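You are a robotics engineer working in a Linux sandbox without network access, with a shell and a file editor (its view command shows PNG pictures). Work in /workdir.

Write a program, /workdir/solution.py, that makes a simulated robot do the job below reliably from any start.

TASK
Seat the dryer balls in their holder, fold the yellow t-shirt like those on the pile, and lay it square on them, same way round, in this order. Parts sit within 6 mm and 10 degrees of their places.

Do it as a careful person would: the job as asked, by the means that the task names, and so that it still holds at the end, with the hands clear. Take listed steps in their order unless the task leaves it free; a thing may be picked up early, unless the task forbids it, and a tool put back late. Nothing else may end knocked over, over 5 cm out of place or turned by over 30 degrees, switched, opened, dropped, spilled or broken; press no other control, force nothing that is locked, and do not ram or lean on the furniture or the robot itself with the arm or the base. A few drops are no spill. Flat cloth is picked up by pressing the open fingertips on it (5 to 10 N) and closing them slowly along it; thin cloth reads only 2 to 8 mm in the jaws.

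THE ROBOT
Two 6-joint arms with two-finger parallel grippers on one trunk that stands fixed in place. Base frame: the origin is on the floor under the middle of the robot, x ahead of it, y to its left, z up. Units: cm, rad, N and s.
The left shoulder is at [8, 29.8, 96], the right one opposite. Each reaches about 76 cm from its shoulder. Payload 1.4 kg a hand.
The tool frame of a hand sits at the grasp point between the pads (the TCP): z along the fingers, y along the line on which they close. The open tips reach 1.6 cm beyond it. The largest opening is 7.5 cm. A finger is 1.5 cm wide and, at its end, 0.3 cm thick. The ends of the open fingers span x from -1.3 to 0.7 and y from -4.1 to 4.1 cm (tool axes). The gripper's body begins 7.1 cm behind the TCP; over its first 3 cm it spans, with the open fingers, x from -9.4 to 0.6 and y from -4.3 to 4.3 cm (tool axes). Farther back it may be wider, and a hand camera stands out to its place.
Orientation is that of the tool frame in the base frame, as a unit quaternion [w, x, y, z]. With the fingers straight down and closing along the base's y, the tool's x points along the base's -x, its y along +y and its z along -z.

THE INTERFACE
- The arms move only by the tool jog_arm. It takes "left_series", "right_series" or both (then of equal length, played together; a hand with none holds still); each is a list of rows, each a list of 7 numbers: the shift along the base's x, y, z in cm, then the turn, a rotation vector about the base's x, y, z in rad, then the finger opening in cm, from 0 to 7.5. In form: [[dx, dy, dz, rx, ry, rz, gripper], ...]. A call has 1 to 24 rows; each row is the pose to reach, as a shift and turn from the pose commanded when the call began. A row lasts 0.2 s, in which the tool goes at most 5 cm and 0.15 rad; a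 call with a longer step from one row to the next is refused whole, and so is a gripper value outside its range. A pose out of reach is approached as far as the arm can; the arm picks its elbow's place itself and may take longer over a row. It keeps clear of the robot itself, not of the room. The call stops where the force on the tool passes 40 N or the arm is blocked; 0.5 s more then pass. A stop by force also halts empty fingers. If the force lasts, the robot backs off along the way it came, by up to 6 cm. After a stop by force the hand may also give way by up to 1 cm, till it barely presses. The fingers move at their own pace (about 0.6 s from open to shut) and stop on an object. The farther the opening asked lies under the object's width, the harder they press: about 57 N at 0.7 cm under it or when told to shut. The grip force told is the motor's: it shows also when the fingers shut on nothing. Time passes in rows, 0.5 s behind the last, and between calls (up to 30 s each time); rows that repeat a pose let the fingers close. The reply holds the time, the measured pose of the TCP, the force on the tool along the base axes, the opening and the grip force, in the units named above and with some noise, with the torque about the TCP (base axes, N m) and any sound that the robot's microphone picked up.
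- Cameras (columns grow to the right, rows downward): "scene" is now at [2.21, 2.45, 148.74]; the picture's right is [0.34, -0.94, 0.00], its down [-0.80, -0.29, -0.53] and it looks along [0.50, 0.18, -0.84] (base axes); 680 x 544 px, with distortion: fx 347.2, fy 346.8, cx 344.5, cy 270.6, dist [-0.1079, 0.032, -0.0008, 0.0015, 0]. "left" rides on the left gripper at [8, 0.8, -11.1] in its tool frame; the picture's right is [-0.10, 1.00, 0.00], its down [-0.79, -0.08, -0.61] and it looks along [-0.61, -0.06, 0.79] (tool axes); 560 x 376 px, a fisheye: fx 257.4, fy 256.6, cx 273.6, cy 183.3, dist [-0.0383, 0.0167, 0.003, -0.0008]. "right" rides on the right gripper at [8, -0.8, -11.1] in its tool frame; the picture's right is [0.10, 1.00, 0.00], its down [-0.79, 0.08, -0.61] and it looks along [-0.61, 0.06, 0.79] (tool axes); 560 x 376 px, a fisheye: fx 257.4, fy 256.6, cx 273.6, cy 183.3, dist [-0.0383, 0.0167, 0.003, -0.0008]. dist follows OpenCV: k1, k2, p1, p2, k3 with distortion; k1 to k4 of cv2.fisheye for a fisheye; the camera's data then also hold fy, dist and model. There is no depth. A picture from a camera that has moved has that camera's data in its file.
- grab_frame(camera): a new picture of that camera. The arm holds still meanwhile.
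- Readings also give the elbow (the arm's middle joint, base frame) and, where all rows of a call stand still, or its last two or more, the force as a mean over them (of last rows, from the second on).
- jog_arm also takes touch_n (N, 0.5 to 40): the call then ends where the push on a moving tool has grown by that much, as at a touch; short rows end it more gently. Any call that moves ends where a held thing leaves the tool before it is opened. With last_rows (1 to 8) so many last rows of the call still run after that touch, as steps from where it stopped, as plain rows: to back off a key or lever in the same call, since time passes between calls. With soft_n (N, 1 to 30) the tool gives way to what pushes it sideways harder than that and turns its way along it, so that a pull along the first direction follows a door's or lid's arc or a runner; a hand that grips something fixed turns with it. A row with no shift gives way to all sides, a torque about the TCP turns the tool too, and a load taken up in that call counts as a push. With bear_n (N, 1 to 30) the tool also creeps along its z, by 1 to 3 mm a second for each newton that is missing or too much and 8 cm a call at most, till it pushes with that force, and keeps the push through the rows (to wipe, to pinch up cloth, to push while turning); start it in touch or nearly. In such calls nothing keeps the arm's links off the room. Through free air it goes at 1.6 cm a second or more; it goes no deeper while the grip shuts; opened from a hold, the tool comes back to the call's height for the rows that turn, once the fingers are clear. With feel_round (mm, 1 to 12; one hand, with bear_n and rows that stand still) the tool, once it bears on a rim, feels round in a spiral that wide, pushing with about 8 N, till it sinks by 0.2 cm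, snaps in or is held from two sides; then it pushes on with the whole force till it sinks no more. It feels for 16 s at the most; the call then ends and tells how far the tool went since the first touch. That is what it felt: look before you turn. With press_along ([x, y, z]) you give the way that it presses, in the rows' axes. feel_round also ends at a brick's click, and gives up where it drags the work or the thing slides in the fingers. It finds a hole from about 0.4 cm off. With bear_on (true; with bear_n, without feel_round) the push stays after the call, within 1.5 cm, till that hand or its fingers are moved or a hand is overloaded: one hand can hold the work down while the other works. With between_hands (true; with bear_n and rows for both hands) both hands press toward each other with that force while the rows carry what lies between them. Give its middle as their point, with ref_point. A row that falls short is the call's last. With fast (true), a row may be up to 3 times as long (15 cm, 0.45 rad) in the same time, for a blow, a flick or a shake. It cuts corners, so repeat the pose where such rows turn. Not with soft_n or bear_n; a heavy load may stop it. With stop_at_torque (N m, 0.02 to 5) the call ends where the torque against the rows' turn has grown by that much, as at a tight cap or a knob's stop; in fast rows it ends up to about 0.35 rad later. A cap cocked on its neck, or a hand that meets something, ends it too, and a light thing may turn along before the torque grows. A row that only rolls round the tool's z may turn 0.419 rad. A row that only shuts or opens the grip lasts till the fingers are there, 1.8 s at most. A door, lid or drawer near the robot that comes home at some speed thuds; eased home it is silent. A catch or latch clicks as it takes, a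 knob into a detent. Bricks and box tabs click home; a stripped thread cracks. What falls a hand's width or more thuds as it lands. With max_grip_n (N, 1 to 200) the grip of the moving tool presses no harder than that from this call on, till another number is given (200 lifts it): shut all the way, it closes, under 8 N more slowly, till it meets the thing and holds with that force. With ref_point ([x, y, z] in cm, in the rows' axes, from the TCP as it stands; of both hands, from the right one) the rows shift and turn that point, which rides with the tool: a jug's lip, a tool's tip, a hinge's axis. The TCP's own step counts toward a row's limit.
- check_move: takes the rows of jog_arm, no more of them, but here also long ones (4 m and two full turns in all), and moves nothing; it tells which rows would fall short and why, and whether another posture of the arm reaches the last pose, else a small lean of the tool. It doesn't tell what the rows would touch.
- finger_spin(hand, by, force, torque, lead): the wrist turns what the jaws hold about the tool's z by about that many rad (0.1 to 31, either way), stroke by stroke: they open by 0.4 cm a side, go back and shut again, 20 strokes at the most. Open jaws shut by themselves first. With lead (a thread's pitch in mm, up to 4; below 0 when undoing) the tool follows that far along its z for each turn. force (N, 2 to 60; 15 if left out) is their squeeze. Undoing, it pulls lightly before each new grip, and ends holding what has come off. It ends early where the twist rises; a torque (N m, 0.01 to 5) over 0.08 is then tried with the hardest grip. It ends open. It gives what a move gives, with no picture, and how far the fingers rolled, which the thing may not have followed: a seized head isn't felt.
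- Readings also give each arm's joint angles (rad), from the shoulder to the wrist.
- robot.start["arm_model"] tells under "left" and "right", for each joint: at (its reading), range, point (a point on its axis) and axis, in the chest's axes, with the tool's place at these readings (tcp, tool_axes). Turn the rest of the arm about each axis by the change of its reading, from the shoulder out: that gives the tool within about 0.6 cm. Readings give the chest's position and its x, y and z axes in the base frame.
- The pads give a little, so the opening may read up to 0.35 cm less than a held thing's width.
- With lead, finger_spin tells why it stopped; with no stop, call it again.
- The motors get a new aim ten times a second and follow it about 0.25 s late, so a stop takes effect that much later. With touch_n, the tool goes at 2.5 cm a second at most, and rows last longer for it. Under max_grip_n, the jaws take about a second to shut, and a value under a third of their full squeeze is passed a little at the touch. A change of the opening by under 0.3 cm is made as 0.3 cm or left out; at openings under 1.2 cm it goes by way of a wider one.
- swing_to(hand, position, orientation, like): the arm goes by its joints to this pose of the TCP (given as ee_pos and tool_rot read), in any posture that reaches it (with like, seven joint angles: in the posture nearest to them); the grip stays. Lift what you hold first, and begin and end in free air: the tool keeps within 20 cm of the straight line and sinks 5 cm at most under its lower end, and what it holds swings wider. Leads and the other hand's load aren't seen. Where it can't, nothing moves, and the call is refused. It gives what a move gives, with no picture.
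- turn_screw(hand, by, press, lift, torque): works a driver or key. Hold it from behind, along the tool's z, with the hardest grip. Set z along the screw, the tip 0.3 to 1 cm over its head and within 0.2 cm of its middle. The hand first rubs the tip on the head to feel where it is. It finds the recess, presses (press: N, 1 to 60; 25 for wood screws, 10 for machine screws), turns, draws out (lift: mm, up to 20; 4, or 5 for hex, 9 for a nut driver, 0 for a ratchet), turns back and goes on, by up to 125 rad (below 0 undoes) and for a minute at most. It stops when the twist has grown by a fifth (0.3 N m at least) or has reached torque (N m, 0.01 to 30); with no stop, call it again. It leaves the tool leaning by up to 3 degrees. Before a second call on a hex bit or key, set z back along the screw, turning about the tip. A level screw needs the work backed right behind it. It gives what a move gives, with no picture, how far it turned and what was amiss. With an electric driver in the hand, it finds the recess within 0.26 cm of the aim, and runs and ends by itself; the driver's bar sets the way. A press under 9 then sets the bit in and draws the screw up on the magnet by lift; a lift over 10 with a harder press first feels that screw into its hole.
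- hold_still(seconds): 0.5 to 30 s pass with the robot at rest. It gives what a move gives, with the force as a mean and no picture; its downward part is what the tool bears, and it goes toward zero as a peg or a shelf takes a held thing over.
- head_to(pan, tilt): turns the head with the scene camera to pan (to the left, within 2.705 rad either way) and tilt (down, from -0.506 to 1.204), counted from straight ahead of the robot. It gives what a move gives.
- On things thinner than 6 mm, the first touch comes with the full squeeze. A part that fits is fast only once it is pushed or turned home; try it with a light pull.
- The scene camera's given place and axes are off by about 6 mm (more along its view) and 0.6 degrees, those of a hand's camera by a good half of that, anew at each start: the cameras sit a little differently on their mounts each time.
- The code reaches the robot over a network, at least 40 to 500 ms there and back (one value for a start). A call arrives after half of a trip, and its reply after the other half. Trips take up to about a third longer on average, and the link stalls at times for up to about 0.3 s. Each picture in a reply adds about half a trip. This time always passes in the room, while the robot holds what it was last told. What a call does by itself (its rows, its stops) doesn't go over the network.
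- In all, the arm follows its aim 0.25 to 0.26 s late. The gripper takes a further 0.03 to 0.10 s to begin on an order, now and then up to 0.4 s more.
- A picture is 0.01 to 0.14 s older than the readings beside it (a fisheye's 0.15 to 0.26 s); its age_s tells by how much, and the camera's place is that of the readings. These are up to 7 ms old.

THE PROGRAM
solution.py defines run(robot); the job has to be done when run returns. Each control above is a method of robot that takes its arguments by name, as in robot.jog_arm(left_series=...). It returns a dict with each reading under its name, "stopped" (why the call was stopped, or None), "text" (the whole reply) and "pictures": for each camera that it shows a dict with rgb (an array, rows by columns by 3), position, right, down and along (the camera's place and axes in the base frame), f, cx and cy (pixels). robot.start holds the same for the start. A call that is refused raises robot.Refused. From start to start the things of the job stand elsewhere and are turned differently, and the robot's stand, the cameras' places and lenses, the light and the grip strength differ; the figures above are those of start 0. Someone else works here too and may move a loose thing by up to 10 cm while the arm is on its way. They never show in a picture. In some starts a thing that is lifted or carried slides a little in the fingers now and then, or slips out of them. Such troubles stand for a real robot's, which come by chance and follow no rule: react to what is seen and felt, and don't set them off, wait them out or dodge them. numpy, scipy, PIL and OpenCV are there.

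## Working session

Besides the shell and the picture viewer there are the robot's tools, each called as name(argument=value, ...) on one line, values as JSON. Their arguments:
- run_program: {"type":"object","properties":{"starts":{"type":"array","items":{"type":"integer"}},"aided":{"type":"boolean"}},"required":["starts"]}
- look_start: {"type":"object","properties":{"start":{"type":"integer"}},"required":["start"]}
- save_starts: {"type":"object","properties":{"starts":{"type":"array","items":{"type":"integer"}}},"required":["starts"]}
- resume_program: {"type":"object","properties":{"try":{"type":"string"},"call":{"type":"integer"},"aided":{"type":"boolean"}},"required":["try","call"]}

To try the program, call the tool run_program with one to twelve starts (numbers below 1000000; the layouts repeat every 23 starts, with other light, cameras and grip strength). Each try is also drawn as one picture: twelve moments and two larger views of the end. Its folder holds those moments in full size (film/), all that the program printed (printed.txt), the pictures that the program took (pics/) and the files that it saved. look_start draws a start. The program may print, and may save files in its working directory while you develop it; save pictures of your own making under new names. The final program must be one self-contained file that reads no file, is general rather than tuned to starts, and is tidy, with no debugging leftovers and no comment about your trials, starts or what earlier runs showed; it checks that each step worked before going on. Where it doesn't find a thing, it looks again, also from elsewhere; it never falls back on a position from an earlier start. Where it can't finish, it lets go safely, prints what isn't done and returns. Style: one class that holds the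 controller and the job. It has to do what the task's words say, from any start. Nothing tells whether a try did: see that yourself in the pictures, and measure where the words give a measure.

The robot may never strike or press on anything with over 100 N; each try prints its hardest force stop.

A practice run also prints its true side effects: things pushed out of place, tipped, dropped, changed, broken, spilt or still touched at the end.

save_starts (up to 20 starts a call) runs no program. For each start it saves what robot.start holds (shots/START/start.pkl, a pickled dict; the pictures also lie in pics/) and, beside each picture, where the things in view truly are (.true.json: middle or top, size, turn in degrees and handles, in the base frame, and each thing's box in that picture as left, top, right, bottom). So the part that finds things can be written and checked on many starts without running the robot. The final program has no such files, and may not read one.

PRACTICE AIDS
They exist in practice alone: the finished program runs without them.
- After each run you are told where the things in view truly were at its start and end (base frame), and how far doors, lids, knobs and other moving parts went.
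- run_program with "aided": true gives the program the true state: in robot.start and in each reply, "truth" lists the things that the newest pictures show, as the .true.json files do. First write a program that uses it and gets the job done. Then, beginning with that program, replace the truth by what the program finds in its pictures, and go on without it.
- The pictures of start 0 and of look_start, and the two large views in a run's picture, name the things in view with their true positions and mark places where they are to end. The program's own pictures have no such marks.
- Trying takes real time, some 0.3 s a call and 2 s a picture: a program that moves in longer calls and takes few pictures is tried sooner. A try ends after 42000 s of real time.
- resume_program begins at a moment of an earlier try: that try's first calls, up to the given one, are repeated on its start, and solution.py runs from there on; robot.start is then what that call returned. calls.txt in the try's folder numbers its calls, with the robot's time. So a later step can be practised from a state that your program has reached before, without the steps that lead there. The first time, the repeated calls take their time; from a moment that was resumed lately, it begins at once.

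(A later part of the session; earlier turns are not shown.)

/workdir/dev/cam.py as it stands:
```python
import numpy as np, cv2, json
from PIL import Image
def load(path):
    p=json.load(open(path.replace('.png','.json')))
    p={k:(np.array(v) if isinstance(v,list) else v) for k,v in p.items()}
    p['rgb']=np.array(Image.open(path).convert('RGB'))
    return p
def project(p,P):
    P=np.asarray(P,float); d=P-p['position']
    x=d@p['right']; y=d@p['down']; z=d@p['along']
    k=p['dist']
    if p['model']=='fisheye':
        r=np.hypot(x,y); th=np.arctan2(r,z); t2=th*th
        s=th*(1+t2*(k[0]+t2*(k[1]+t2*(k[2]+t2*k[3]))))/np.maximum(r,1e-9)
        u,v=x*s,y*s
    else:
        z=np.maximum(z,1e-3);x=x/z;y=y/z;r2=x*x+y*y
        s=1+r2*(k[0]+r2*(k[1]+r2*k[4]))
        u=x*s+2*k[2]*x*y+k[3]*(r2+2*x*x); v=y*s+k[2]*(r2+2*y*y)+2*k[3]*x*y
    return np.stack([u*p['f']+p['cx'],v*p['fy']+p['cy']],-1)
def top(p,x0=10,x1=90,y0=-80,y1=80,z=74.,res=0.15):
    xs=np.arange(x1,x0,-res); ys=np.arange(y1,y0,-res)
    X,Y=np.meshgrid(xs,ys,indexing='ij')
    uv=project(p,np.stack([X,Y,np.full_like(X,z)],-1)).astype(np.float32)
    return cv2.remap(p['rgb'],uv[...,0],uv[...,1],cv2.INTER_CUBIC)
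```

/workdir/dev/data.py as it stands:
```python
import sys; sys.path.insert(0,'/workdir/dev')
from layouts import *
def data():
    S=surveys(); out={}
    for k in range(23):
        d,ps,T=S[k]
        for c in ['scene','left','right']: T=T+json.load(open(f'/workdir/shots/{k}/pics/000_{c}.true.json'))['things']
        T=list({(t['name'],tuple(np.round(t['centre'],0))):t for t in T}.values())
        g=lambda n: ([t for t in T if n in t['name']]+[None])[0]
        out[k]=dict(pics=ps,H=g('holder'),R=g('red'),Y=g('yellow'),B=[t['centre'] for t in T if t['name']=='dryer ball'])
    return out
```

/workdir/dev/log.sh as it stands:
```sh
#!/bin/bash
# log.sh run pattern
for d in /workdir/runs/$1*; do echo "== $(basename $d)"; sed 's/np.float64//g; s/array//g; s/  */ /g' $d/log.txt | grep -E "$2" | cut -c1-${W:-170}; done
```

View /workdir/runs/041_start312/film.png

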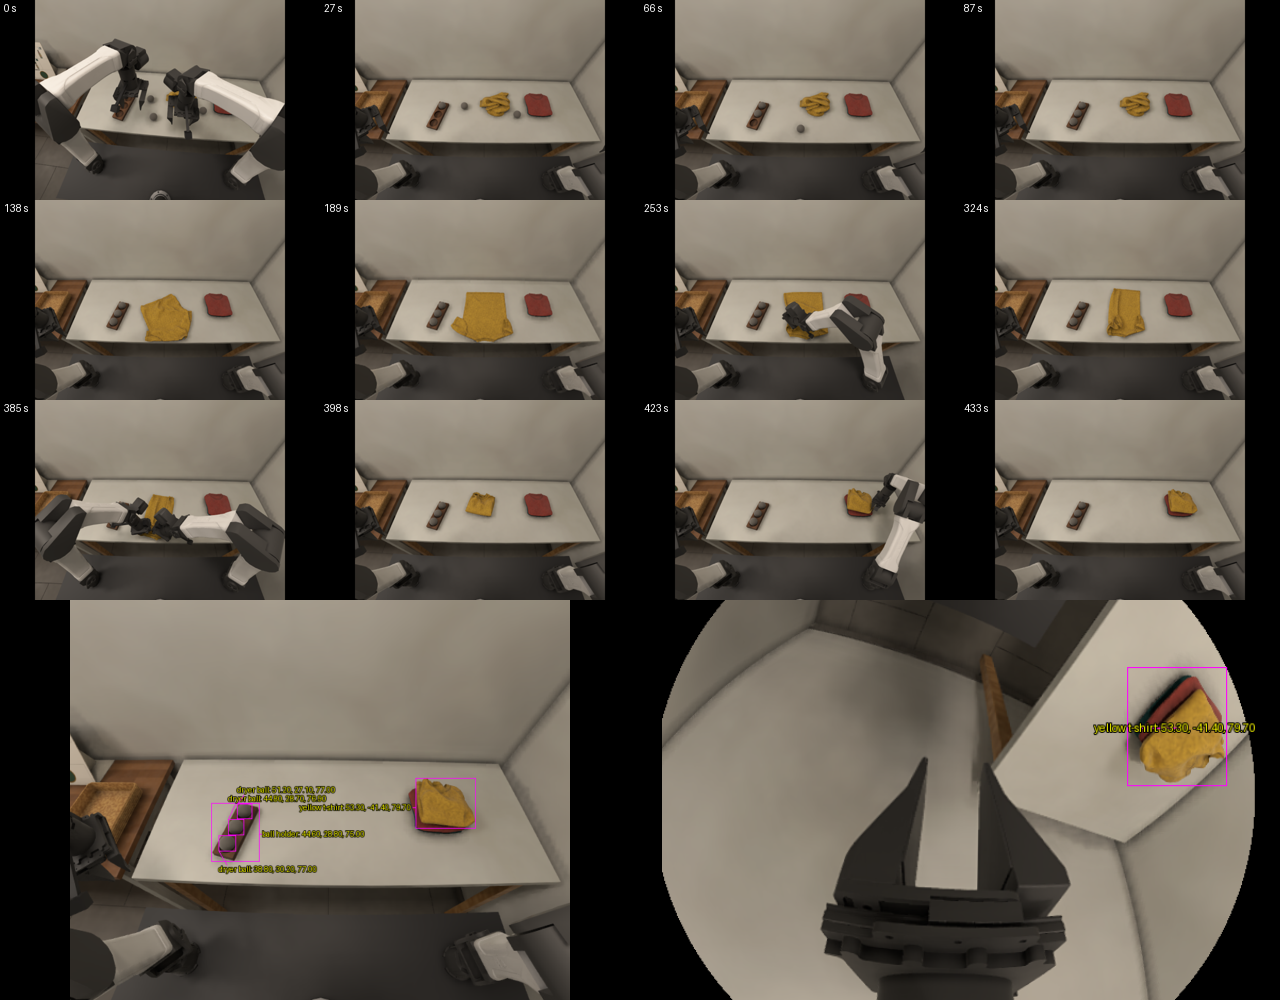

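```bash
cd /workdir; grep -nE 'axis|HALF|stance|touch|closed|drawn|hem |packet|DRAG|watch|RESULT|LOOK' runs/041_start312/log.txt | cut -c1-260 | tail -42
```

```text
123:LOOK 324.0 4099 area 772 [([47.9, -1.3, 74.7], [[66.6, 1.0, 74.9], [66.7, -14.4, 74.5], [36.9, -10.5, 76.3], [36.9, 0.8, 77.4]], [31.1, 2.7, 74.2])]
125:  axis [65.9 -3.6] 170.54 L 37.2 [(2, 9.9, 10.3), (8, 10.3, 10.8), (14, 10.2, 11.4), (20, 9.4, 12.6), (26, 8.4, 15.2), (31, 7.3, 15.6)]
129:  stance [(17, 36, 42), (-48, 36, 36)] gap 5.11 cost 64.8
130:  stance [(-53, 20, 20)] gap 99 cost 16.0
132:  touch left [ 40.  -14.3  75.5] target [ 39.7 -13.7  74. ] goal [ 39.7 -15.6] [-0.5, 0.0, 5.8]
133:  closed left 336.9 [ 39.9 -15.6  75.5] [1.1, -1.5, 6.2] 0.42
134:  drawn True 338.8 [(array([40.5, -9.1, 78.4]), 0.4, [0.6, -1.9, -0.4])]
135:LOOK 338.8 4323 area 173 [([47.8, -1.2, 74.9], [[66.3, 1.0, 74.9], [66.7, -14.7, 74.6], [37.0, -5.4, 77.3], [36.8, 0.1, 77.3]], [31.0, 2.0, 74.2])]
137:  touch right [ 65.1 -12.6  74.4] target [ 64.9 -12.7  73.7] goal [ 65.7 -13.5] [-1.0, 0.5, 1.4]
138:  closed right 352.0 [ 66.5 -13.   74.3] [-0.6, 0.0, 5.9] 0.22
139:  drawn True 354.2 [(array([66.5, -7.1, 75.3]), 0.22, [-3.3, -2.0, 0.7]), (array([40.9, -6.7, 76.7]), 0.4, [-1.8, 1.9, 0.6])]
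141:  drawn True 356.5 [(array([41.7, -1.9, 76.5]), 0.4, [1.7, -2.6, -0.3])]
142:LOOK 369.2 4963 area 610 [([49.8, 1.3, 74.8], [[68.3, 0.4, 74.9], [67.3, -8.1, 76.6], [38.1, 1.0, 75.9], [38.8, 3.5, 77.2]], [33.2, 5.9, 74.2])]
144:  axis [67.6 -1.7] 169.99 L 37.15 [(2, 7.6, 8.5), (8, 8.6, 8.9), (14, 8.5, 9.0), (20, 8.1, 8.6), (26, 7.9, 8.1), (31, 8.1, 8.3)]
145:HALF left 37.15 pull 8.63 35.05 -6.01
146:HALF right 37.15 pull 8.63 33.85 6.22
147:  stance [(-85, 20, 35), (65, 28, 28)] gap 4.06 cost 47.36
149:  touch left [36.5  9.2 74.8] target [36.   9.3 74. ] goal [35.8  8.9] [-0.1, 0.6, 4.3]
151:  touch right [34.9 -2.3 74.4] target [34.6 -2.5 73.4] goal [34.8 -1.9] [-2.0, -2.6, 7.8]
152:  closed left 383.4 [36.   8.8 74.8] [-1.2, 1.4, 6.9] 0.22
153:  closed right 383.4 [35.4 -1.6 74.4] [-1.7, -2.5, 7.4] 0.46
154:  drawn True 385.1 [(array([29.5, 10.5, 80.6]), 0.22, [1.5, -0.2, -0.7]), (array([28.6, -1.1, 80.9]), 0.46, [1.5, 0.3, -0.6])]
155:  hem -0.49 [-7.2  8.4]
156:  drawn True 389.3 [(array([61.8,  4. , 76.8]), 0.22, [3.6, -2.0, -0.6]), (array([58.5, -7.3, 76.6]), 0.46, [-3.3, -1.0, -0.1])]
157:LOOK 397.1 5377 area 295 [([53.6, 0.4, 75.6], [[61.2, 1.1, 74.9], [60.1, -6.5, 76.2], [49.9, -2.6, 75.1], [48.7, 1.4, 74.8]], [59.8, 0.0, 76.6])]
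158:  packet [52.9  0.5] -15.0 L 18.39 W 17.74 fill 0.91
160:  packet [52.7  0.4] -15.0 L 18.34 W 17.7 fill 0.9
162:DRAG [43.8 -4.8] [ 43.2 -46.2] turn 13.5 lift 18
163:  stance [(-59, 0, 0)] gap 99 cost 0.0
165:  touch right [45.4 -5.  74.6] target [45.1 -5.3 73.4] goal [45.2 -5.5] [-1.4, -1.7, 5.8]
166:  closed right 408.9 [46.3 -4.8 74.7] [0.4, 0.3, 4.6] 0.5
167:  drawn True 414.1 [(array([ 65.6, -22.8,  91.5]), 0.48, [-3.0, -1.0, -1.2])]
168:  drawn True 417.4 [(array([ 63.2, -38. ,  91.2]), 0.48, [3.9, -0.5, -0.1])]
169:  drawn True 420.1 [(array([ 52.8, -39.5,  91.3]), 0.46, [5.7, -0.8, 0.5])]
170:  drawn True 423.0 [(array([ 46.1, -45.6,  80.4]), 0.46, [2.1, 0.6, 0.3])]
171:  watch [ 1.4 -0.4] -13.2 0.83 short 0.73 aside -2.69
172:  drawn True 424.9 [(array([ 46.7, -47.7,  80.7]), 0.46, [-2.8, 1.8, 0.1])]
173:  watch [ 1. -1.] -2.4 0.81 short 0.02 aside 0.1
174:  drawn True 426.7 [(array([ 46.7, -48. ,  79.9]), 0.46, [0.9, 0.1, -0.1])]
175:LOOK 431.9 5984 area 297 [([53.3, -41.4, 79.7], [[61.9, -39.9, 79.3], [60.3, -44.8, 78.8], [49.7, -43.9, 79.9], [49.4, -40.6, 79.4]], [62.2, -41.5, 80.8])]
176:  packet [ 52.  -41.2] -6.5 L 19.17 W 18.61 fill 0.83
177:RESULT [ 1.4 -2.2] -5.0 19.17 18.61
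```

```bash
cd /workdir; cat dev/sim/cloth.py; cat dev/sim/common.py; cat dev/sim/z3.py; head -40 dev/sim/z4.py
```

```text
"""A rough stand-in for the shirt: springs, bending, friction. For screening motions only."""
import os
os.environ['OPENBLAS_NUM_THREADS']='1'
import numpy as np, cv2, copy
from scipy import sparse
from scipy.spatial import Delaunay, cKDTree
from scipy.spatial.transform import Rotation as Rot, Slerp
F=np.float32
HALF=[(0,0),(0,13.6),(22.6,14.2),(22.3,18.6),(28.7,21.7),(33.5,11.5),(37.3,5),(36.3,2.5),(36.1,0)]
OUT=np.array(HALF+[(a,-b) for a,b in HALF[-2:0:-1]],float)
def sd(p): 
    c=(OUT*100).astype(np.float32); return np.array([cv2.pointPolygonTest(c,(float(a*100),float(b*100)),True)/100 for a,b in p])
def mesh(h):
    B=[]
    for a,b in zip(OUT,np.roll(OUT,-1,0)):
        n=max(1,round(np.linalg.norm(b-a)/h)); B+=[a+(b-a)*k/n for k in range(n)]
    I=np.array([(0.87*h*i,h*(j+0.5*(i%2))) for i in range(40) for j in range(-25,25)]); I=I[sd(I)>0.6*h]
    P=np.r_[B,I]
    for _ in range(6):
        T=Delaunay(P).simplices; T=T[sd(P[T].mean(1))>0.1]
        E=np.unique(np.sort(np.r_[T[:,:2],T[:,1:],T[:,::2]],1),axis=0)
        A=sparse.coo_matrix((np.ones(2*len(E)),(E.ravel(),E[:,::-1].ravel()))).tocsr()
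        Pn=(A@P)/np.asarray(A.sum(1)); P0=P; P=P.copy(); P[len(B):]=Pn[len(B):]
    P=P0; u,v=P[T[:,1]]-P[T[:,0]],P[T[:,2]]-P[T[:,0]]; ar=(u[:,0]*v[:,1]-u[:,1]*v[:,0])/2
    T[ar<0]=T[ar<0][:,::-1]
    return P,T,E,abs(ar)
_M={}
def dot(a,b): return np.einsum('ij,ij->i',a,b)
def cross(a,b): return np.stack([a[:,1]*b[:,2]-a[:,2]*b[:,1],a[:,2]*b[:,0]-a[:,0]*b[:,2],a[:,0]*b[:,1]-a[:,1]*b[:,0]],1)
class Cloth:
    def __init__(s,Lg=1.6,mu=0.4,muc=0.5,h=1.35,th=0.36,comp=0.1,air=3.0,k=5e5,seed=0):
        if h not in _M: _M[h]=mesh(h)
        s.P,s.T,s.E,ar=_M[h]; P,T,E=s.P,s.T,s.E; N=s.N=len(P); s.mu,s.muc,s.th,s.comp,s.air,s.k=mu,muc,th,comp,air,k
        s.dt=7e-4; m=0.866*h*h
        s.D=sparse.csr_matrix((np.tile([1,-1],len(E)).astype(F),(np.repeat(np.arange(len(E)),2),E.ravel()))); s.Dt=s.D.T.tocsr()
        s.L=np.linalg.norm(P[E[:,0]]-P[E[:,1]],axis=1).astype(F)
        opp={}
        for t,tri in enumerate(T):
            for i in range(3): opp.setdefault(tuple(sorted((tri[i],tri[(i+1)%3]))),[]).append((tri[(i+2)%3],t))
        r,c,w=[],[],[]; cot=lambda u,v:(u@v)/abs(u[0]*v[1]-u[1]*v[0]); n=0
        for (i,j),o in opp.items():
            if len(o)<2: continue
            (p,t0),(q,t1)=o; e=P[j]-P[i]
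            c01,c02,c03,c04=cot(e,P[p]-P[i]),cot(e,P[q]-P[i]),cot(-e,P[p]-P[j]),cot(-e,P[q]-P[j])
            r+=[n]*4; c+=[i,j,p,q]; w+=list(np.array([c03+c04,c01+c02,-c01-c03,-c02-c04])/np.sqrt(ar[t0]+ar[t1])); n+=1
        K=sparse.csr_matrix((w,(r,c))); s.Q=((K.T@K)*(981*Lg**3/m)).astype(F).tocsr()
        s.cb=F(min(0.012,0.5/s.dt/abs(s.Q).sum(1).max())); s.C=P[T].mean(1); s.edge=-99; s.pile=None; s.held={}; s.t=0; s.rng=np.random.default_rng(seed); s.press={}
        s.key=np.zeros(0,int); s.ft=np.zeros((0,3),F)
    def flat(s,hem,yaw,noise=0.03,flip=False):
        u=np.array([np.cos(np.radians(yaw)),np.sin(np.radians(yaw))]); B=np.array([u,[-u[1],u[0]]])
        s.x=np.c_[hem+(s.P*(1,-1 if flip else 1))@B,s.th/2+noise*s.rng.random(s.N)].astype(F); s.v=np.zeros_like(s.x); return s
    def copy(s):
        c=copy.copy(s)
        for k in ('x','v','held','key','ft','rng','press'): setattr(c,k,copy.deepcopy(getattr(s,k)))
        return c
    def detect(s):
        x,T=s.x,s.T; X=x[T]
        pr=cKDTree(x).sparse_distance_matrix(cKDTree(X.mean(1)),1.05,output_type='ndarray'); i,t=pr['i'],pr['j']
        d=s.P[i]-s.C[t]; k=dot(d,d)>4.2; i,t=i[k],t[k]
        if s.held:
            hm=np.zeros(s.N,bool)
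            for h in s.held.values(): hm[h['i']]=True
            k=~hm[i]&(hm[T[t]].sum(1)<2); i,t=i[k],t[k]
        a=X[t,0]; u=X[t,1]-a; v=X[t,2]-a; p=x[i]-a; n=cross(u,v); nn=dot(n,n)+1e-9
        b1=dot(cross(p,v),n)/nn; b2=dot(cross(u,p),n)/nn; n/=np.sqrt(nn)[:,None]; h=dot(p,n); W=np.c_[1-b1-b2,b1,b2]
        k=(W.min(1)>-0.12)&(abs(h)<s.th+0.25); i,t,W,n,h=i[k],t[k],W[k],n[k],h[k]
        key=i*10000+t; o=np.argsort(key); i,t,W,n,h,key=i[o],t[o],W[o],n[o],h[o],key[o]
        sg=np.where(h>0,1,-1).astype(F); ft=np.zeros((len(i),3),F)
        if len(s.key) and len(key):
            j=np.minimum(np.searchsorted(s.key,key),len(s.key)-1); k=s.key[j]==key; sg[k]=s.sg[j[k]]; ft[k]=s.ft[j[k]]
        s.key,s.sg,s.ft,s.n=key,sg,ft,n*sg[:,None]; M=len(i)
        s.J=sparse.csr_matrix((np.c_[np.ones(M),-W].astype(F).ravel(),np.c_[i,T[t]].ravel(),np.arange(M+1)*4),shape=(M,s.N)); s.Jt=s.J.T.tocsr()
        cnt=np.bincount(np.c_[i,T[t]].ravel(),abs(np.c_[np.ones(M),W]).ravel(),s.N); s.w=(1/np.maximum(1,np.maximum(cnt[i],cnt[T[t]].max(1,initial=0))/3)).astype(F)
        fn=cross(X[:,1]-X[:,0],X[:,2]-X[:,0]); vn=np.stack([np.bincount(T.ravel(),np.repeat(fn[:,k],3),s.N) for k in range(3)],1); s.vn=(vn/np.linalg.norm(vn,axis=1)[:,None]).astype(F)
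        # ground planes
        r=s.th/2; dx=s.edge+0.5-x[:,0]; dz=x[:,2]+0.5
        q=np.c_[-np.maximum(dx,0),0*dx,np.maximum(dz,0)]; q[(dx<=0)&(dz<=0)]=(0,0,1e-3); L=np.linalg.norm(q,axis=1)+1e-9; g=q/L[:,None]; dist=L-0.5-r; mu=np.full(s.N,s.mu)
        s.planes=[(g.astype(F),(dot(g,x)-dist).astype(F),mu.astype(F),slice(None))]
        if s.pile is not None:
            c,yaw=s.pile; u=np.array([np.cos(np.radians(yaw)),np.sin(np.radians(yaw))]); B=np.array([u,[-u[1],u[0]]])
            l=(x[:,:2]-c)@B.T; q=np.c_[(l-np.clip(l,(-7.6,-6.6),(7.6,6.6)))@B,np.maximum(x[:,2]-1.9,0)]; L=np.linalg.norm(q,axis=1)+1e-9; k=np.where(L<3.2)[0]
            if len(k): g=q[k]/L[k,None]; s.planes.append((g.astype(F),(dot(g,x[k])-(L[k]-2-r)).astype(F),np.full(len(k),s.muc,F),k))
    def sub(s,targets):
        x,v,dt=s.x,s.v,F(s.dt)
        d=s.D@x; l=np.sqrt(dot(d,d))+F(1e-6); e=l-s.L; e=np.where(e<0,e*F(s.comp),e)
        dv=s.D@v; t=(F(s.k)*e+F(60)*dot(dv,d)/l)/l
        f=-(s.Dt@(d*t[:,None]))-s.Q@(x+s.cb*v)
        f[:,2]-=981; f-=s.vn*(F(s.air)*dot(s.vn,v))[:,None]+F(0.5)*v
        if len(s.key):
            n=s.n; rv=s.J@v; vn=dot(rv,n); pen=F(s.th)-dot(s.J@x,n)
            fn=np.maximum(F(1.2e5)*pen-F(120)*vn,0)*(pen>0)*s.w
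            ft=s.ft-(rv-n*vn[:,None])*(F(1.2e5)*dt*s.w)[:,None]; lim=F(s.muc)*fn
            ft*=np.minimum(1,lim/(np.sqrt(dot(ft,ft))+F(1e-6)))[:,None]; s.ft=ft
            fv=ft-(rv-n*vn[:,None])*(F(60)*s.w)[:,None]; fv*=np.minimum(1,lim/(np.sqrt(dot(fv,fv))+F(1e-6)))[:,None]
            f+=s.Jt@(n*fn[:,None]+fv)
        v+=f*dt
        for g,o,mu,k in s.planes:
            vv=v[k]; vn=dot(vv,g); j=np.maximum(-(dot(x[k],g)-o)*F(0.5)/dt-vn,0); vt=vv-g*vn[:,None]
            v[k]=vv+g*j[:,None]-vt*np.minimum(1,mu*j/(np.sqrt(dot(vt,vt))+F(1e-6)))[:,None]
        for i,vel in targets: v[i]=vel
        x+=v*dt
    def run(s,T,poses=None):
        """poses: {hand: fn(t) -> (tip, rot)}"""
        K=12; n=max(1,round(T/(K*s.dt)))
        for q in range(n):
            s.detect(); tg=[]
            for hand,h in s.held.items():
                if poses and hand in poses: h['tip'],h['rot']=poses[hand]((q+1)/n)
                h['k']=min(1,h['k']+K*s.dt/0.5); loc=h['l0']+(h['l1']-h['l0'])*h['k']
                p=h['tip']+h['rot'].apply(loc); p[:,2]=np.maximum(p[:,2],s.th/2 if h['tip'][0]>s.edge else -99)
                tg.append((h['i'],((p-s.x[h['i']])/(K*s.dt)).astype(F)))
            for _ in range(K): s.sub(tg)
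        s.t+=T; return s
    def pinch(s,spots,width=3.5,z=0.0):
        """spots: {hand: (xy, heading of the closing line)}. The tool's turns count from here."""
        for hand,(xy,ang) in spots.items():
            u=np.array([np.cos(np.radians(ang)),np.sin(np.radians(ang)),0]); w=np.array([-u[1],u[0],0]); tip=np.array([*xy,z]); d=s.x-tip
            i=np.where((abs(d@u)<width/2+0.1)&(abs(d@w)<0.85))[0]; c=d[i]@u; zz=d[i,2]
            both=c.max()>0.25*width and c.min()<-0.25*width
            if both or True:
                lay=0.35*np.minimum(zz,1.2)
                l1=np.outer(d[i]@w,w)+np.outer(np.clip(c,-0.2,0.2)+np.sign(c)*lay*0.5,u)+np.outer(s.th/2+lay+np.maximum(width/2-abs(c),0)*0.9,[0,0,1])
            s.held[hand]=dict(i=i,l0=d[i],l1=l1,k=0,tip=tip,rot=Rot.identity())
        return s.run(0.6)
    def move(s,paths,speed=15):
        """paths: {hand: [tip or (tip, turn)]}; speed in cm/s"""
        for stage in zip(*paths.values()):
            fn,T={},0.05
            for hand,p in zip(paths,stage):
                h=s.held[hand]; tip,rot=p if isinstance(p,tuple) and isinstance(p[1],Rot) else (p,h['rot']); tip=np.array(tip,float)
                rv=(rot*h['rot'].inv()).as_rotvec(); T=max(T,np.linalg.norm(tip-h['tip'])/speed,np.linalg.norm(rv)/0.7)
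                fn[hand]=lambda k,a=h['tip'],b=tip,r=h['rot'],rv=rv:(a+(b-a)*k,Rot.from_rotvec(rv*k)*r)
            s.run(T,fn)
        return s
    def release(s,*hands,T=0.7):
        for h in hands or list(s.held): del s.held[h]
        return s.run(T)
    def draw(s,c=None,D=56,S=260,text='',side=False):
        x=s.x.astype(float); c=(x[:,:2].min(0)+x[:,:2].max(0))/2 if c is None else np.array(c,float); k=2*S/D; im=np.full((2*S,2*S,3),190,np.uint8)
        px=lambda p:np.round(np.stack([S-(p[...,1]-c[1])*k,S-(p[...,0]-c[0]+0.3*(p[...,2] if p.shape[-1]>2 else 0))*k],-1)).astype(np.int32)
        if s.edge>0: im[max(0,px(np.array([s.edge,0]))[1]):]=70
        if s.pile is not None:
            u=np.array([np.cos(np.radians(s.pile[1])),np.sin(np.radians(s.pile[1]))]); cv2.fillConvexPoly(im,px(np.c_[s.pile[0]+np.array([(9.6,8.6),(-9.6,8.6),(-9.6,-8.6),(9.6,-8.6)])@np.array([u,[-u[1],u[0]]]),[4]*4]),(150,60,60))
        X=x[s.T]; n=cross(X[:,1]-X[:,0],X[:,2]-X[:,0]); n/=np.linalg.norm(n,axis=1)[:,None]+1e-9; up=n@np.array([-0.3,0,1])>0; sh=0.35+0.65*np.clip((n*np.where(up,1,-1)[:,None])@np.array([0.35,0.4,0.85]),0,1); Q=px(X)
        bd=sd(s.P)<0.01 if not hasattr(s,'bd') else s.bd; s.bd=bd
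        for t in np.argsort(X[:,:,2].mean(1)):
            cv2.fillConvexPoly(im,Q[t],tuple(float(v) for v in np.array((225,170,40) if up[t] else (215,200,90))*sh[t]))
            if bd[s.T[t]].sum()==2: cv2.polylines(im,[Q[t][bd[s.T[t]]]],False,(70,40,0),2)
        for h in s.held.values(): cv2.circle(im,tuple(px(h['tip'])),5,(0,0,255),-1)
        im=cv2.resize(im,(S,S),interpolation=cv2.INTER_AREA)
        for j,l in enumerate(text.split('\n')): cv2.putText(im,l,(2,10+11*j),0,0.36,(200,0,0),1)
        return im
    def widths(s,hem,yaw,st=(2,8,14,20,26,31)):
        u=np.array([np.cos(np.radians(yaw)),np.sin(np.radians(yaw))]); p=np.r_[s.x,s.x[s.E].mean(1)][:,:2]-hem; a,b=p@u,p@np.array([-u[1],u[0]]); a0=a[abs(b)<4].min()
        return np.array([[b[abs(a-a0-q)<1].max(initial=0),-b[abs(a-a0-q)<1].min(initial=0)] for q in st]).T
def sheet(rows,path='/tmp/a.png'):
    from PIL import Image
    n=max(map(len,rows)); Image.fromarray(np.vstack([np.hstack(r+[r[0]*0]*(n-len(r))) for r in rows])).save(path)
def par(fn,args):
    import multiprocessing as mp
    with mp.get_context('fork').Pool(2) as p: return p.starmap(fn,args,chunksize=1)
def lean(t,d): return Rot.from_rotvec(np.array([np.sin(np.radians(d)),-np.cos(np.radians(d)),0])*np.radians(t))
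def zrot(a): return Rot.from_euler('z',a,degrees=True)
def toward(a): return np.array([np.cos(np.radians(a)),np.sin(np.radians(a))])
np.set_printoptions(precision=1,suppress=True,linewidth=170)
from cloth import *
ENS=[dict(Lg=1.1,mu=0.15,k=5e5),dict(Lg=1.1,mu=0.3,k=2e5),dict(Lg=1.5,mu=0.15,k=2e5),dict(Lg=1.5,mu=0.3,k=5e5)]
O=np.zeros(2)
def new(e,seed=0): return Cloth(**ENS[e],seed=seed).flat(O,0)
def pts(c): return np.r_[c.x,c.x[c.E].mean(1),c.x[c.T].mean(1)][:,:2]
def rect(c):
    im=np.zeros((600,600),np.uint8); m=c.x[:,:2].mean(0)
    for t in np.round((c.x[c.T][:,:,:2]-m)*10+300).astype(np.int32): cv2.fillConvexPoly(im,t,1)
    ct=max(cv2.findContours(im,0,1)[0],key=len); P=(ct[:,0]-300)/10+m
    return P,im.sum()/100
def packet(c,yaw=0):
    P,area=rect(c); loc=lambda y:P@np.array([toward(y),toward(y+90)]).T
    y=min(yaw+np.arange(-44,45.),key=lambda y:np.ptp(loc(y),axis=0).prod()); l=loc(y); L,W=np.ptp(l,axis=0)
    return (l.min(0)+l.max(0))/2@np.array([toward(y),toward(y+90)]),y,L,W,area/L/W
def ptext(c,yaw=0):
    m,y,L,W,f=packet(c,yaw); return f'L{L:.1f} W{W:.1f} fill{f:.2f} y{y:.0f} z{c.x[:,2].max():.1f}'
def near(c,a,b): return c.x[np.linalg.norm(c.P-(a,b),axis=1).argmin(),:2].astype(float)
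def arc(b0,b1,ts,h=0.9,z0=0.8): 
    mid,r=(b0+b1)/2,(b0-b1)/2; return [(mid+r*toward(t)[0],z0+h*abs(r)*toward(t)[1]) for t in ts]
def wtext(c): 
    w=c.widths(O,0); return f'{w[0]}\n{w[1]}'
import pickle
def cached(name,fn):
    p=f'/tmp/sim_{name}.pkl'
    if not os.path.exists(p): pickle.dump(fn(),open(p,'wb'))
    return pickle.load(open(p,'rb'))
def strip(e,hem=6.3,end=0.3,ln=35):
    c=new(e)
    for s in (1,-1):
        a,b=near(c,26.5,20*s); b*=s; a2,b2=near(c,1,12.6*s); b2*=s; c.pinch({'c':((a,s*b),90),'h':((a2,s*b2),0)})
        ts=(35,80,130)
        c.move({'c':[(a,s*q,z) for q,z in arc(b,end,ts)+[(end,2.3)]],'h':[((a2-0.5,s*q,z),lean(ln*t,90*s)) for (q,z),t in zip(arc(b2,hem,ts)+[(hem,1.5)],(0.2,0.5,0.8,1))]},16); c.release()
    return c
def half(c,kind,inb=2.0,ang=0,taut=0.6,over=2.0,ln=0,width=3.2,hz=2.6):
    P=pts(c); top=P[:,0].max(); hem=P[abs(P[:,1])<4,0].min(); sp={}
    for s in (1,-1):
        if kind=='hem': b=(s*P[abs(P[:,0]-hem-3)<1,1]).max()-inb; a=P[abs(P[:,1]-s*b)<0.5,0].min()+1.1
        else: b=(s*P[abs(P[:,0]-top+6)<1,1]).max()-inb; a=P[abs(P[:,1]-s*b)<0.5,0].max()-1.0
        sp[s]=(a,s*b)
    c.pinch({s:(sp[s],ang*s) for s in sp},width); paths={}
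    for s,(a,b) in sp.items():
        end=top-over-1.1 if kind=='hem' else hem+top-a-over
        paths[s]=[((q,b+s*taut,z),lean(ln*t,180 if kind=='hem' else 0)) for (q,z),t in zip(arc(a,end,(20,45,70,95,120,150),0.85)+[(end,hz)],(0,0.2,0.4,0.6,0.8,1,1))]
    c.move(paths,17); return c.release()
def go(f,*a): return f(*a)
def pack(e): return cached(f'pack{e}',lambda:half(cached(f'strip{e}',lambda:strip(e)),'hem',2.2,0,ln=-40,over=1.5))
def inside(c,p,d):
    P,_=rect(c); G=p+np.stack(np.meshgrid(*[np.arange(-7,7,0.2)]*2),-1).reshape(-1,2); ct=(P*100).astype(np.float32)
    ok=np.array([cv2.pointPolygonTest(ct,(float(a*100),float(b*100)),True) for a,b in G])>d*100; G=G[ok]; return G[np.linalg.norm(G-p,axis=1).argmin()]
def R2(a): return np.array([toward(a),toward(a+90)])
def score(c):
    m,y,L,W,f=packet(c,c.pile[1]); d=(m-c.pile[0])@R2(c.pile[1]).T; return f'{ptext(c,c.pile[1])}\noff{d}'
def rot(c,ang,to):
    m=packet(c)[0]; c.x[:,:2]=(c.x[:,:2]-m)@R2(ang)+to; c.v*=0; c.key=c.key[:0]; return c
def shp(e): return rot(cached(f'shq{e}',lambda:half(cached(f'stripn{e}',lambda:strip(e,5.3,-1.5)),'sh',2,0,ln=40)),180,(0,0))
def hd(u): return np.degrees(np.arctan2(u[1],u[0]))
def un(u): return u/np.linalg.norm(u)
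def stripn(e): return cached(f'stripn{e}',lambda:strip(e,5.3,-1.5))
def shoulders(c,b=6.0,d=1.0,ang=0,taut=0.6,fw=25,inw=28,hk=0.85,hz=2.6,width=3.2,over=2.0,pull=0,sp=17,tug=0):
    P=pts(c); top=P[:,0].max(); hem=P[abs(P[:,1])<4,0].min(); q=P[abs(P[:,0]-top+6)<1,1]; mid=(q.max()+q.min())/2
    S={s:(P[abs(P[:,1]-mid-s*b)<0.5,0].max()-d,mid+s*b) for s in ((1,-1) if b else (0,))}
    c.pinch({s:(S[s],ang*s) for s in S},width); paths={}
    for s,(a,y) in S.items():
        end=hem+pull+top-a-over; R=lambda t:lean(fw*t,180)*lean(inw*abs(s),-90*s)
        paths[s]=[((a+pull*0.2-0.5,y+s*taut,4),R(0)),((a+pull-2.2,y+s*taut,8),R(0))]
        paths[s]+=[((q,y+s*taut,z),R(t)) for (q,z),t in zip(arc(a+pull,end,(60,90,120,150),hk)+[(end-tug,hz)],(0,0.2,0.5,0.8,1))]
    c.move(paths,sp); return c.release()
def press(c,k,xy,ang,gap=7.5):
    u=np.array([*toward(ang),0]); w=np.array([-u[1],u[0],0]); tip=np.array([*xy,0.]); d=c.x-tip
    i=np.where((abs(abs(d@u)-gap/2)<0.7)&(abs(d@w)<0.9))[0]; l1=d[i].copy(); l1[:,2]=np.minimum(l1[:,2],0.2+0.45*l1[:,2])
    c.held[k]=dict(i=i,l0=d[i],l1=l1,k=0,tip=tip,rot=Rot.identity()); return c.run(0.6)
from common import *
HARD=[dict(Lg=0.9,mu=0.1,muc=1.0),dict(Lg=0.9,mu=0.2,muc=1.0),dict(Lg=1.3,mu=0.1,muc=1.0),dict(Lg=1.3,mu=0.15,muc=0.6,th=0.5),dict(Lg=1.1,mu=0.3,muc=0.5)]
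def hard(e,seed=0): return Cloth(**HARD[e],seed=seed).flat(O,0)
def side(c,s,g=(27.5,20.5),end=-2,da=(0,0.5,1.5,2.5,3),z=(3,5,5,4,2.2),pr=None,ang=90,ln=0,sp=16,over=0):
    a,b=near(c,g[0],g[1]*s); b*=s
    if pr: press(c,'p',(pr[0],pr[1]*s),90,4.5)
    c.pinch({'c':((a,s*b),ang)})
    bs=b+(end-over-b)*np.array([0.1,0.4,0.75,1,1]); bs[-1]=end
    c.move({'c':[((a+d,s*q,h),lean(ln*t,180)) for d,q,h,t in zip(da,bs,z,(0.15,0.5,0.8,1,1))]},sp)
    return c.release()
def show(c,kw):
    w=c.widths(O,0); return [c.draw((18,-3),text=' '.join(f'{k}{v}' for k,v in kw.items()).replace(', ',',')+f'\n{w[0]}\nhem{c.x[abs(c.x[:,1])<4,0].min():.1f} R{w[1][0]:.1f} {w[1][3]:.1f}',S=190,D=48)]
def f(e,kw): return show(side(hard(e),1,**kw),kw)
def table(V,f=f,n=5):
    R=par(f,[(e,v) for v in V for e in range(n)]); sheet([sum(R[e::n],[]) for e in range(n)])
if __name__=='__main__':
    table([dict(),dict(z=(2,3,3,3,2.2)),dict(z=(4,7,7,6,2.2)),dict(da=(0,0,0,3,3)),dict(da=(1,2,3,3,3)),dict(sp=23),dict(pr=(8,-8)),dict(pr=(16,-10))])
from z3 import *
def two(c,s,g=(26.3,19.3),end=-1,hb=11.9,he=5.0,hang=90,hl=0,h=0.65,hh=0.8,taut=0.5,hz=1.5,late=0):
    a,b=near(c,g[0],g[1]*s); b*=s; a2,b2=1.4,hb
    c.pinch({'c':((a,s*b),0),'h':((a2,s*b2),hang)},3.2); ts=(35,80,130)
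    C=[(a,s*q,z) for q,z in arc(b,end,ts,h)+[(end,2.3)]]
    H=[((a2-taut,s*q,z),lean(hl*t,90*s)) for (q,z),t in zip(arc(b2,he,ts,hh)+[(he,hz)],(0.2,0.5,0.8,1))]
    if late: C=C+[C[-1]]*late; H=[(a2,s*b2,0.3)]*late+H
    c.move({'c':C,'h':H},15); return c.release()
def f2(e,kw):
    return show((two if 'hb' in kw else side)(hard(e),1,**kw),kw)
if __name__=='__main__':
    table([dict(pr=(3,-1),da=(0,0,0,4,4),z=(3,5,6,6,2.2)),dict(pr=(3,-1),da=(0,0,0,6,5),z=(3,5,6,6,2.2),end=-1),dict(pr=(10,-1),da=(0,0,0,6,5),z=(3,5,6,6,2.2),end=-1),
      dict(hb=11.9),dict(hb=12.5,hang=0,he=4.5),dict(hb=12.5,hang=0,he=4.5,late=2),dict(hb=11.9,hl=-15),dict(hb=11.9,g=(30,16),end=2)],f2)
```

```bash
cd /workdir; cp -r src src_v4a; cat dev/ed.py; cat dev/mock2.py | head -80; cat dev/mockall.sh; W=200 dev/log.sh 041 'SLIDE|slid'
```

```text
def sub(f,a,b):
    f='/workdir/src/'+f; s=open(f).read(); assert s.count(a)==1,(f,a,s.count(a)); open(f,'w').write(s.replace(a,b))
def between(f,a,b,new):
    f='/workdir/src/'+f; s=open(f).read(); i=s.index(a); j=s.index(b,i+1); open(f,'w').write(s[:i]+new+s[j:])
"""kinematic stand-in: mock2.py layouts..."""
import pickle,numpy as np,sys,os,builtins,time
sys.path.insert(0,'/workdir/dev')
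from data import data
from cam import load
from scipy.spatial.transform import Rotation as Rot
D=data()
class Refused(Exception): pass
def turned(path,c,c1,a=0):
    p=load('/workdir/runs/'+path+'_scene.png'); R=Rot.from_euler('z',a,degrees=True)
    p['position']=R.apply(p['position']-[*c,0])+[*c1,0]
    for k in('right','down','along'): p[k]=R.apply(p[k])
    return p
class Mock:
    Refused=Refused
    def __init__(s,st,g):
        s.start=pickle.load(open(f'/workdir/shots/{st}/start.pkl','rb')); s.n={k:v for k,v in s.start.items()}; s.g=g; s.st=st; s.tag=''; s.cmd={h:np.array(s.n[h+'_ee_pos']) for h in('left','right')}
    def check_move(s,**kw): return {'text':'every row is in reach'}
    def jog_arm(s,**kw):
        n=dict(s.n); g=s.g
        for h in('left','right'):
            rows=kw.get(h+'_series')
            if not rows: continue
            assert len(rows)<=24
            p=s.cmd[h];q=n[h+'_tool_rot'];R=Rot.from_quat([*q[1:],q[0]]); pr=np.zeros(7); bad=[]; low=[]
            for r in np.array(rows):
                assert np.linalg.norm(r[:3]-pr[:3])<=5 and (Rot.from_rotvec(r[3:6])*Rot.from_rotvec(pr[3:6]).inv()).magnitude()<=.15 and 0<=r[6]<=7.5,(r,pr,s.tag)
                pr=r; Q=Rot.from_rotvec(r[3:6])*R; tip=p+r[:3]+Q.apply(g['TIP']); m=g['posture'](h,tip,Q)
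                if g['trunk_gap'](tip,Q)<0.5: bad.append((np.round(tip),round(g['trunk_gap'](tip,Q),1),'TRUNK'))
                if m[0]<0.0: bad.append((np.round(tip),round(m[0],2)))
                t=tip.copy(); t[2]=max(t[2],74.3); low.append(s.job.headroom(t,Q))
            if bad: print('  UNREACH',s.tag,h,len(bad),min(bad,key=lambda b:b[1]))
            if min(low)<0.8: print('  LOW',s.tag,h,round(min(low),1))
            q=Q.as_quat(); s.cmd[h]=p+pr[:3]; n[h+'_ee_pos']=list(p+pr[:3]+[0,0,max(0,74.3-tip[2])]); n[h+'_tool_rot']=[q[3],*q[:3]]; n[h+'_opening']=4.6 if pr[6]==4.0 and s.tag=='balls' else max(pr[6],.3); N=len(rows)
        n['t']=round(n['t']+N*.2+.7,1); n['stopped']=None; s.n=n; return n
    def head_to(s,**kw): return s.n
    def grab_frame(s,camera):
        P=dict(s.start['pictures']); j=s.job; t=s.tag; to=(j.hem,j.lane)
        P['scene']={'turn_heap':lambda:turned('016_start85/pics/042',(44,-4),(j.front+12,j.lane)),
          'shake_out_heap':lambda:turned('016_start85/pics/054',(63,0),(j.front+32,j.lane)),'hang_by_sleeves':lambda:turned('030_start255/pics/200',(56.4,-11),(max(j.edge-.5,26)+21.5,j.lane)),
          'hang_by_hem':lambda:turned('018_start85/pics/078',(66.2,-3.3),to),'fold_sideleft':lambda:turned('018_start85/pics/094',(66.2,-3.3),to),
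          'fold_cornerleft':lambda:turned('018_start85/pics/094',(66.2,-3.3),to),'fold_sideright':lambda:turned('015_start85/pics/106',(66.5,-3.3),to),
          'fold_cornerright':lambda:turned('015_start85/pics/106',(66.5,-3.3),to),'fold_in_half':lambda:turned('030_start255/pics/271',(59.5,-13.5),(max(57,j.edge+23),j.lane)) if s.n['left_opening']==3 else turned('015_start85/pics/106',(66.5,-3.3),to),
          'drag_onto_pile':lambda:turned('021_start85/pics/142',(47.6,-49.7),j.pile.centre,j.pile.yaw+25)}.get(t,lambda:D[s.st]['pics'][0])()
        return {'pictures':P}
for st in map(int,sys.argv[1:]):
    g={}; exec(open('/workdir/solution.py').read(),g)
    if not os.environ.get('V'): g['note']=lambda *a: print(' ',m.tag,*[round(float(x),1) if isinstance(x,float) else x for x in a]) if a[0] in('FAILED','SLIDE','  NOT THERE','  NO STANCE','LANE','CORNER') or a[0]=='  stance' and (a[-1]>75 or a[-3]<2.5 or 'half' in m.tag) else None
    g['START']=int(os.environ.get('ST',0))
    print('==',st); m=Mock(st,g); J=g['LaundryJob']; j=m.job=J(m)
    for name in 'turn_heap shake_out_heap hang_by_sleeves hang_by_hem fold_side fold_in_half drag_onto_pile'.split():
        def w(*a,f=getattr(j,name),name=name,**k):
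            m.tag=name+(('left' if m.tag=='hang_by_hem' else 'right') if name in('fold_side',) else ''); r=f(*a,**k)
            if name=='shake_out_heap': m.tag=name
            return r
        setattr(j,name,w)
    se=j.side_edge
    j.side_edge=lambda f,h,lo,hi: 8 if (lo,hi)==(4,32) else se(f,h,lo,hi)
    def sl(spots,yaws,way,f=j.slide):
        f(spots,yaws,way); j.hem+=way[0]; j.lane+=way[1]
    j.slide=sl
    def balls():
        j.survey(); m.tag='balls'; j.ball_in_view=lambda p,place: place; j.holder_in_view=lambda p: j.holder; B=j.find_loose_balls()
        for k,b in enumerate(B):
            j.find_loose_balls=lambda:[b]
            j.fetch_ball(); j.seat_ball(k); j.park('left','right')
        m.tag=''; j.survey=lambda:(j.park('left','right'),j.look())
    j.seat_balls=balls; t=time.time()
    j.run(); print(m.n['t'],'cpu',round(time.time()-t))
cd /workdir; python3 build.py; (python3 dev/mock2.py 0 1 2 3 4 5 6 7 8 9 10 11 > /tmp/m1 2>&1 &  python3 dev/mock2.py 12 13 14 15 16 17 18 19 20 21 22 > /tmp/m2 2>&1; wait); cat /tmp/m1 /tmp/m2 | sed 's/np.float64//g; s/array//g; s/  */ /g' | cut -c1-150 | grep -v -E '^Done|cpu' | tr '\n' ';' | sed 's/==/\n/g'
== 041_start299
== 041_start300
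SLIDE {'right': ([ 58.3, -11.3]), 'left': ([35. , -7.9])} [0. 7.]
 slid {'right': ([-1.7, 0.1, 0. ]), 'left': ([-0.9, 1.5, 0. ])} [[3.4, -0.1, 3.6], [0.2, -0.5, 3.3]]
 slid {'right': ([-0.7, -0.3, 0. ]), 'left': ([-0.4, 0. , 0. ])} [[2.4, -0.5, 2.6], [1.6, -2.2, 2.5]]
 slid {'right': ([-0.2, -0.2, 0. ]), 'left': ([-0.1, -0.1, 0. ])} [[2.8, 1.5, 1.4], [0.6, -1.3, 4.5]]
SLIDE {'left': ([25. , -5.1]), 'right': ([ 29.2, -15.9])} [24.1 9.4]
 slid {'left': ([24.1, 9.1, 0. ]), 'right': ([24.2, 9.7, 0. ])} [[-0.6, -0.3, -0.1], [-3.1, -1.9, 6.3]]
 slid {'left': ([24.1, 8.1, 0. ]), 'right': ([24.7, 9.8, 0. ])} [[0.1, -1.1, 0.1], [1.0, 1.0, -0.7]]
 slid {'left': ([9.3, 1.1, 0. ]), 'right': ([3.6, 1.5, 0. ])} [[2.2, -2.3, -1.1], [-3.9, -0.8, 1.4]]
== 041_start302
SLIDE {'right': ([66. , -3.2]), 'left': ([42.7, -0.1])} [0. 5.5]
 slid {'right': ([-1.4, -0.3, 0. ]), 'left': ([-1.3, 1.6, 0. ])} [[-3.4, -2.6, 3.1], [-0.6, -1.5, 2.2]]
 slid {'right': ([-0.3, -0.4, 0. ]), 'left': ([-0.3, -0.1, 0. ])} [[3.2, 0.3, 2.2], [1.5, -2.3, 2.9]]
== 041_start303
== 041_start304
SLIDE {'left': ([54.5, 2.4]), 'right': ([56.4, -9. ])} [1.5 0.3]
 slid {'left': ([-0.4, 0.3, 0. ]), 'right': ([-0.3, -0.1, 0. ])} [[-3.3, 2.1, 4.3], [-2.8, -3.4, 5.0]]
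== 041_start306
== 041_start310
== 041_start312
== 041_start314
== 041_start316
SLIDE {'left': ([26.2, 3.7]), 'right': ([31.5, -6.6])} [21.3 10.8]
 slid {'left': ([0.5, 0.2, 0. ]), 'right': ([-0.4, -1. , 0. ])} [[-4.3, 0.5, 3.6], [-4.0, -1.5, 4.2]]
 slid {'left': ([0.1, 0. , 0. ]), 'right': ([-0.4, -0.7, 0. ])} [[-1.2, 0.4, 3.4], [2.0, 2.8, 2.5]]
 slid {'left': ([-0.1, 0. , 0. ]), 'right': ([-0.2, 0.1, 0. ])} [[-3.5, 1.1, 3.7], [0.9, 1.8, 2.5]]
== 041_start318
== 041_start319
```

```bash
cd /workdir; S=210 D=62 python3 dev/stage.py 9 041_start300:3.. 041_start302:3.. 041_start304:3.. 041_start314:3.. 041_start316:3..
```

```text
(no output)
```

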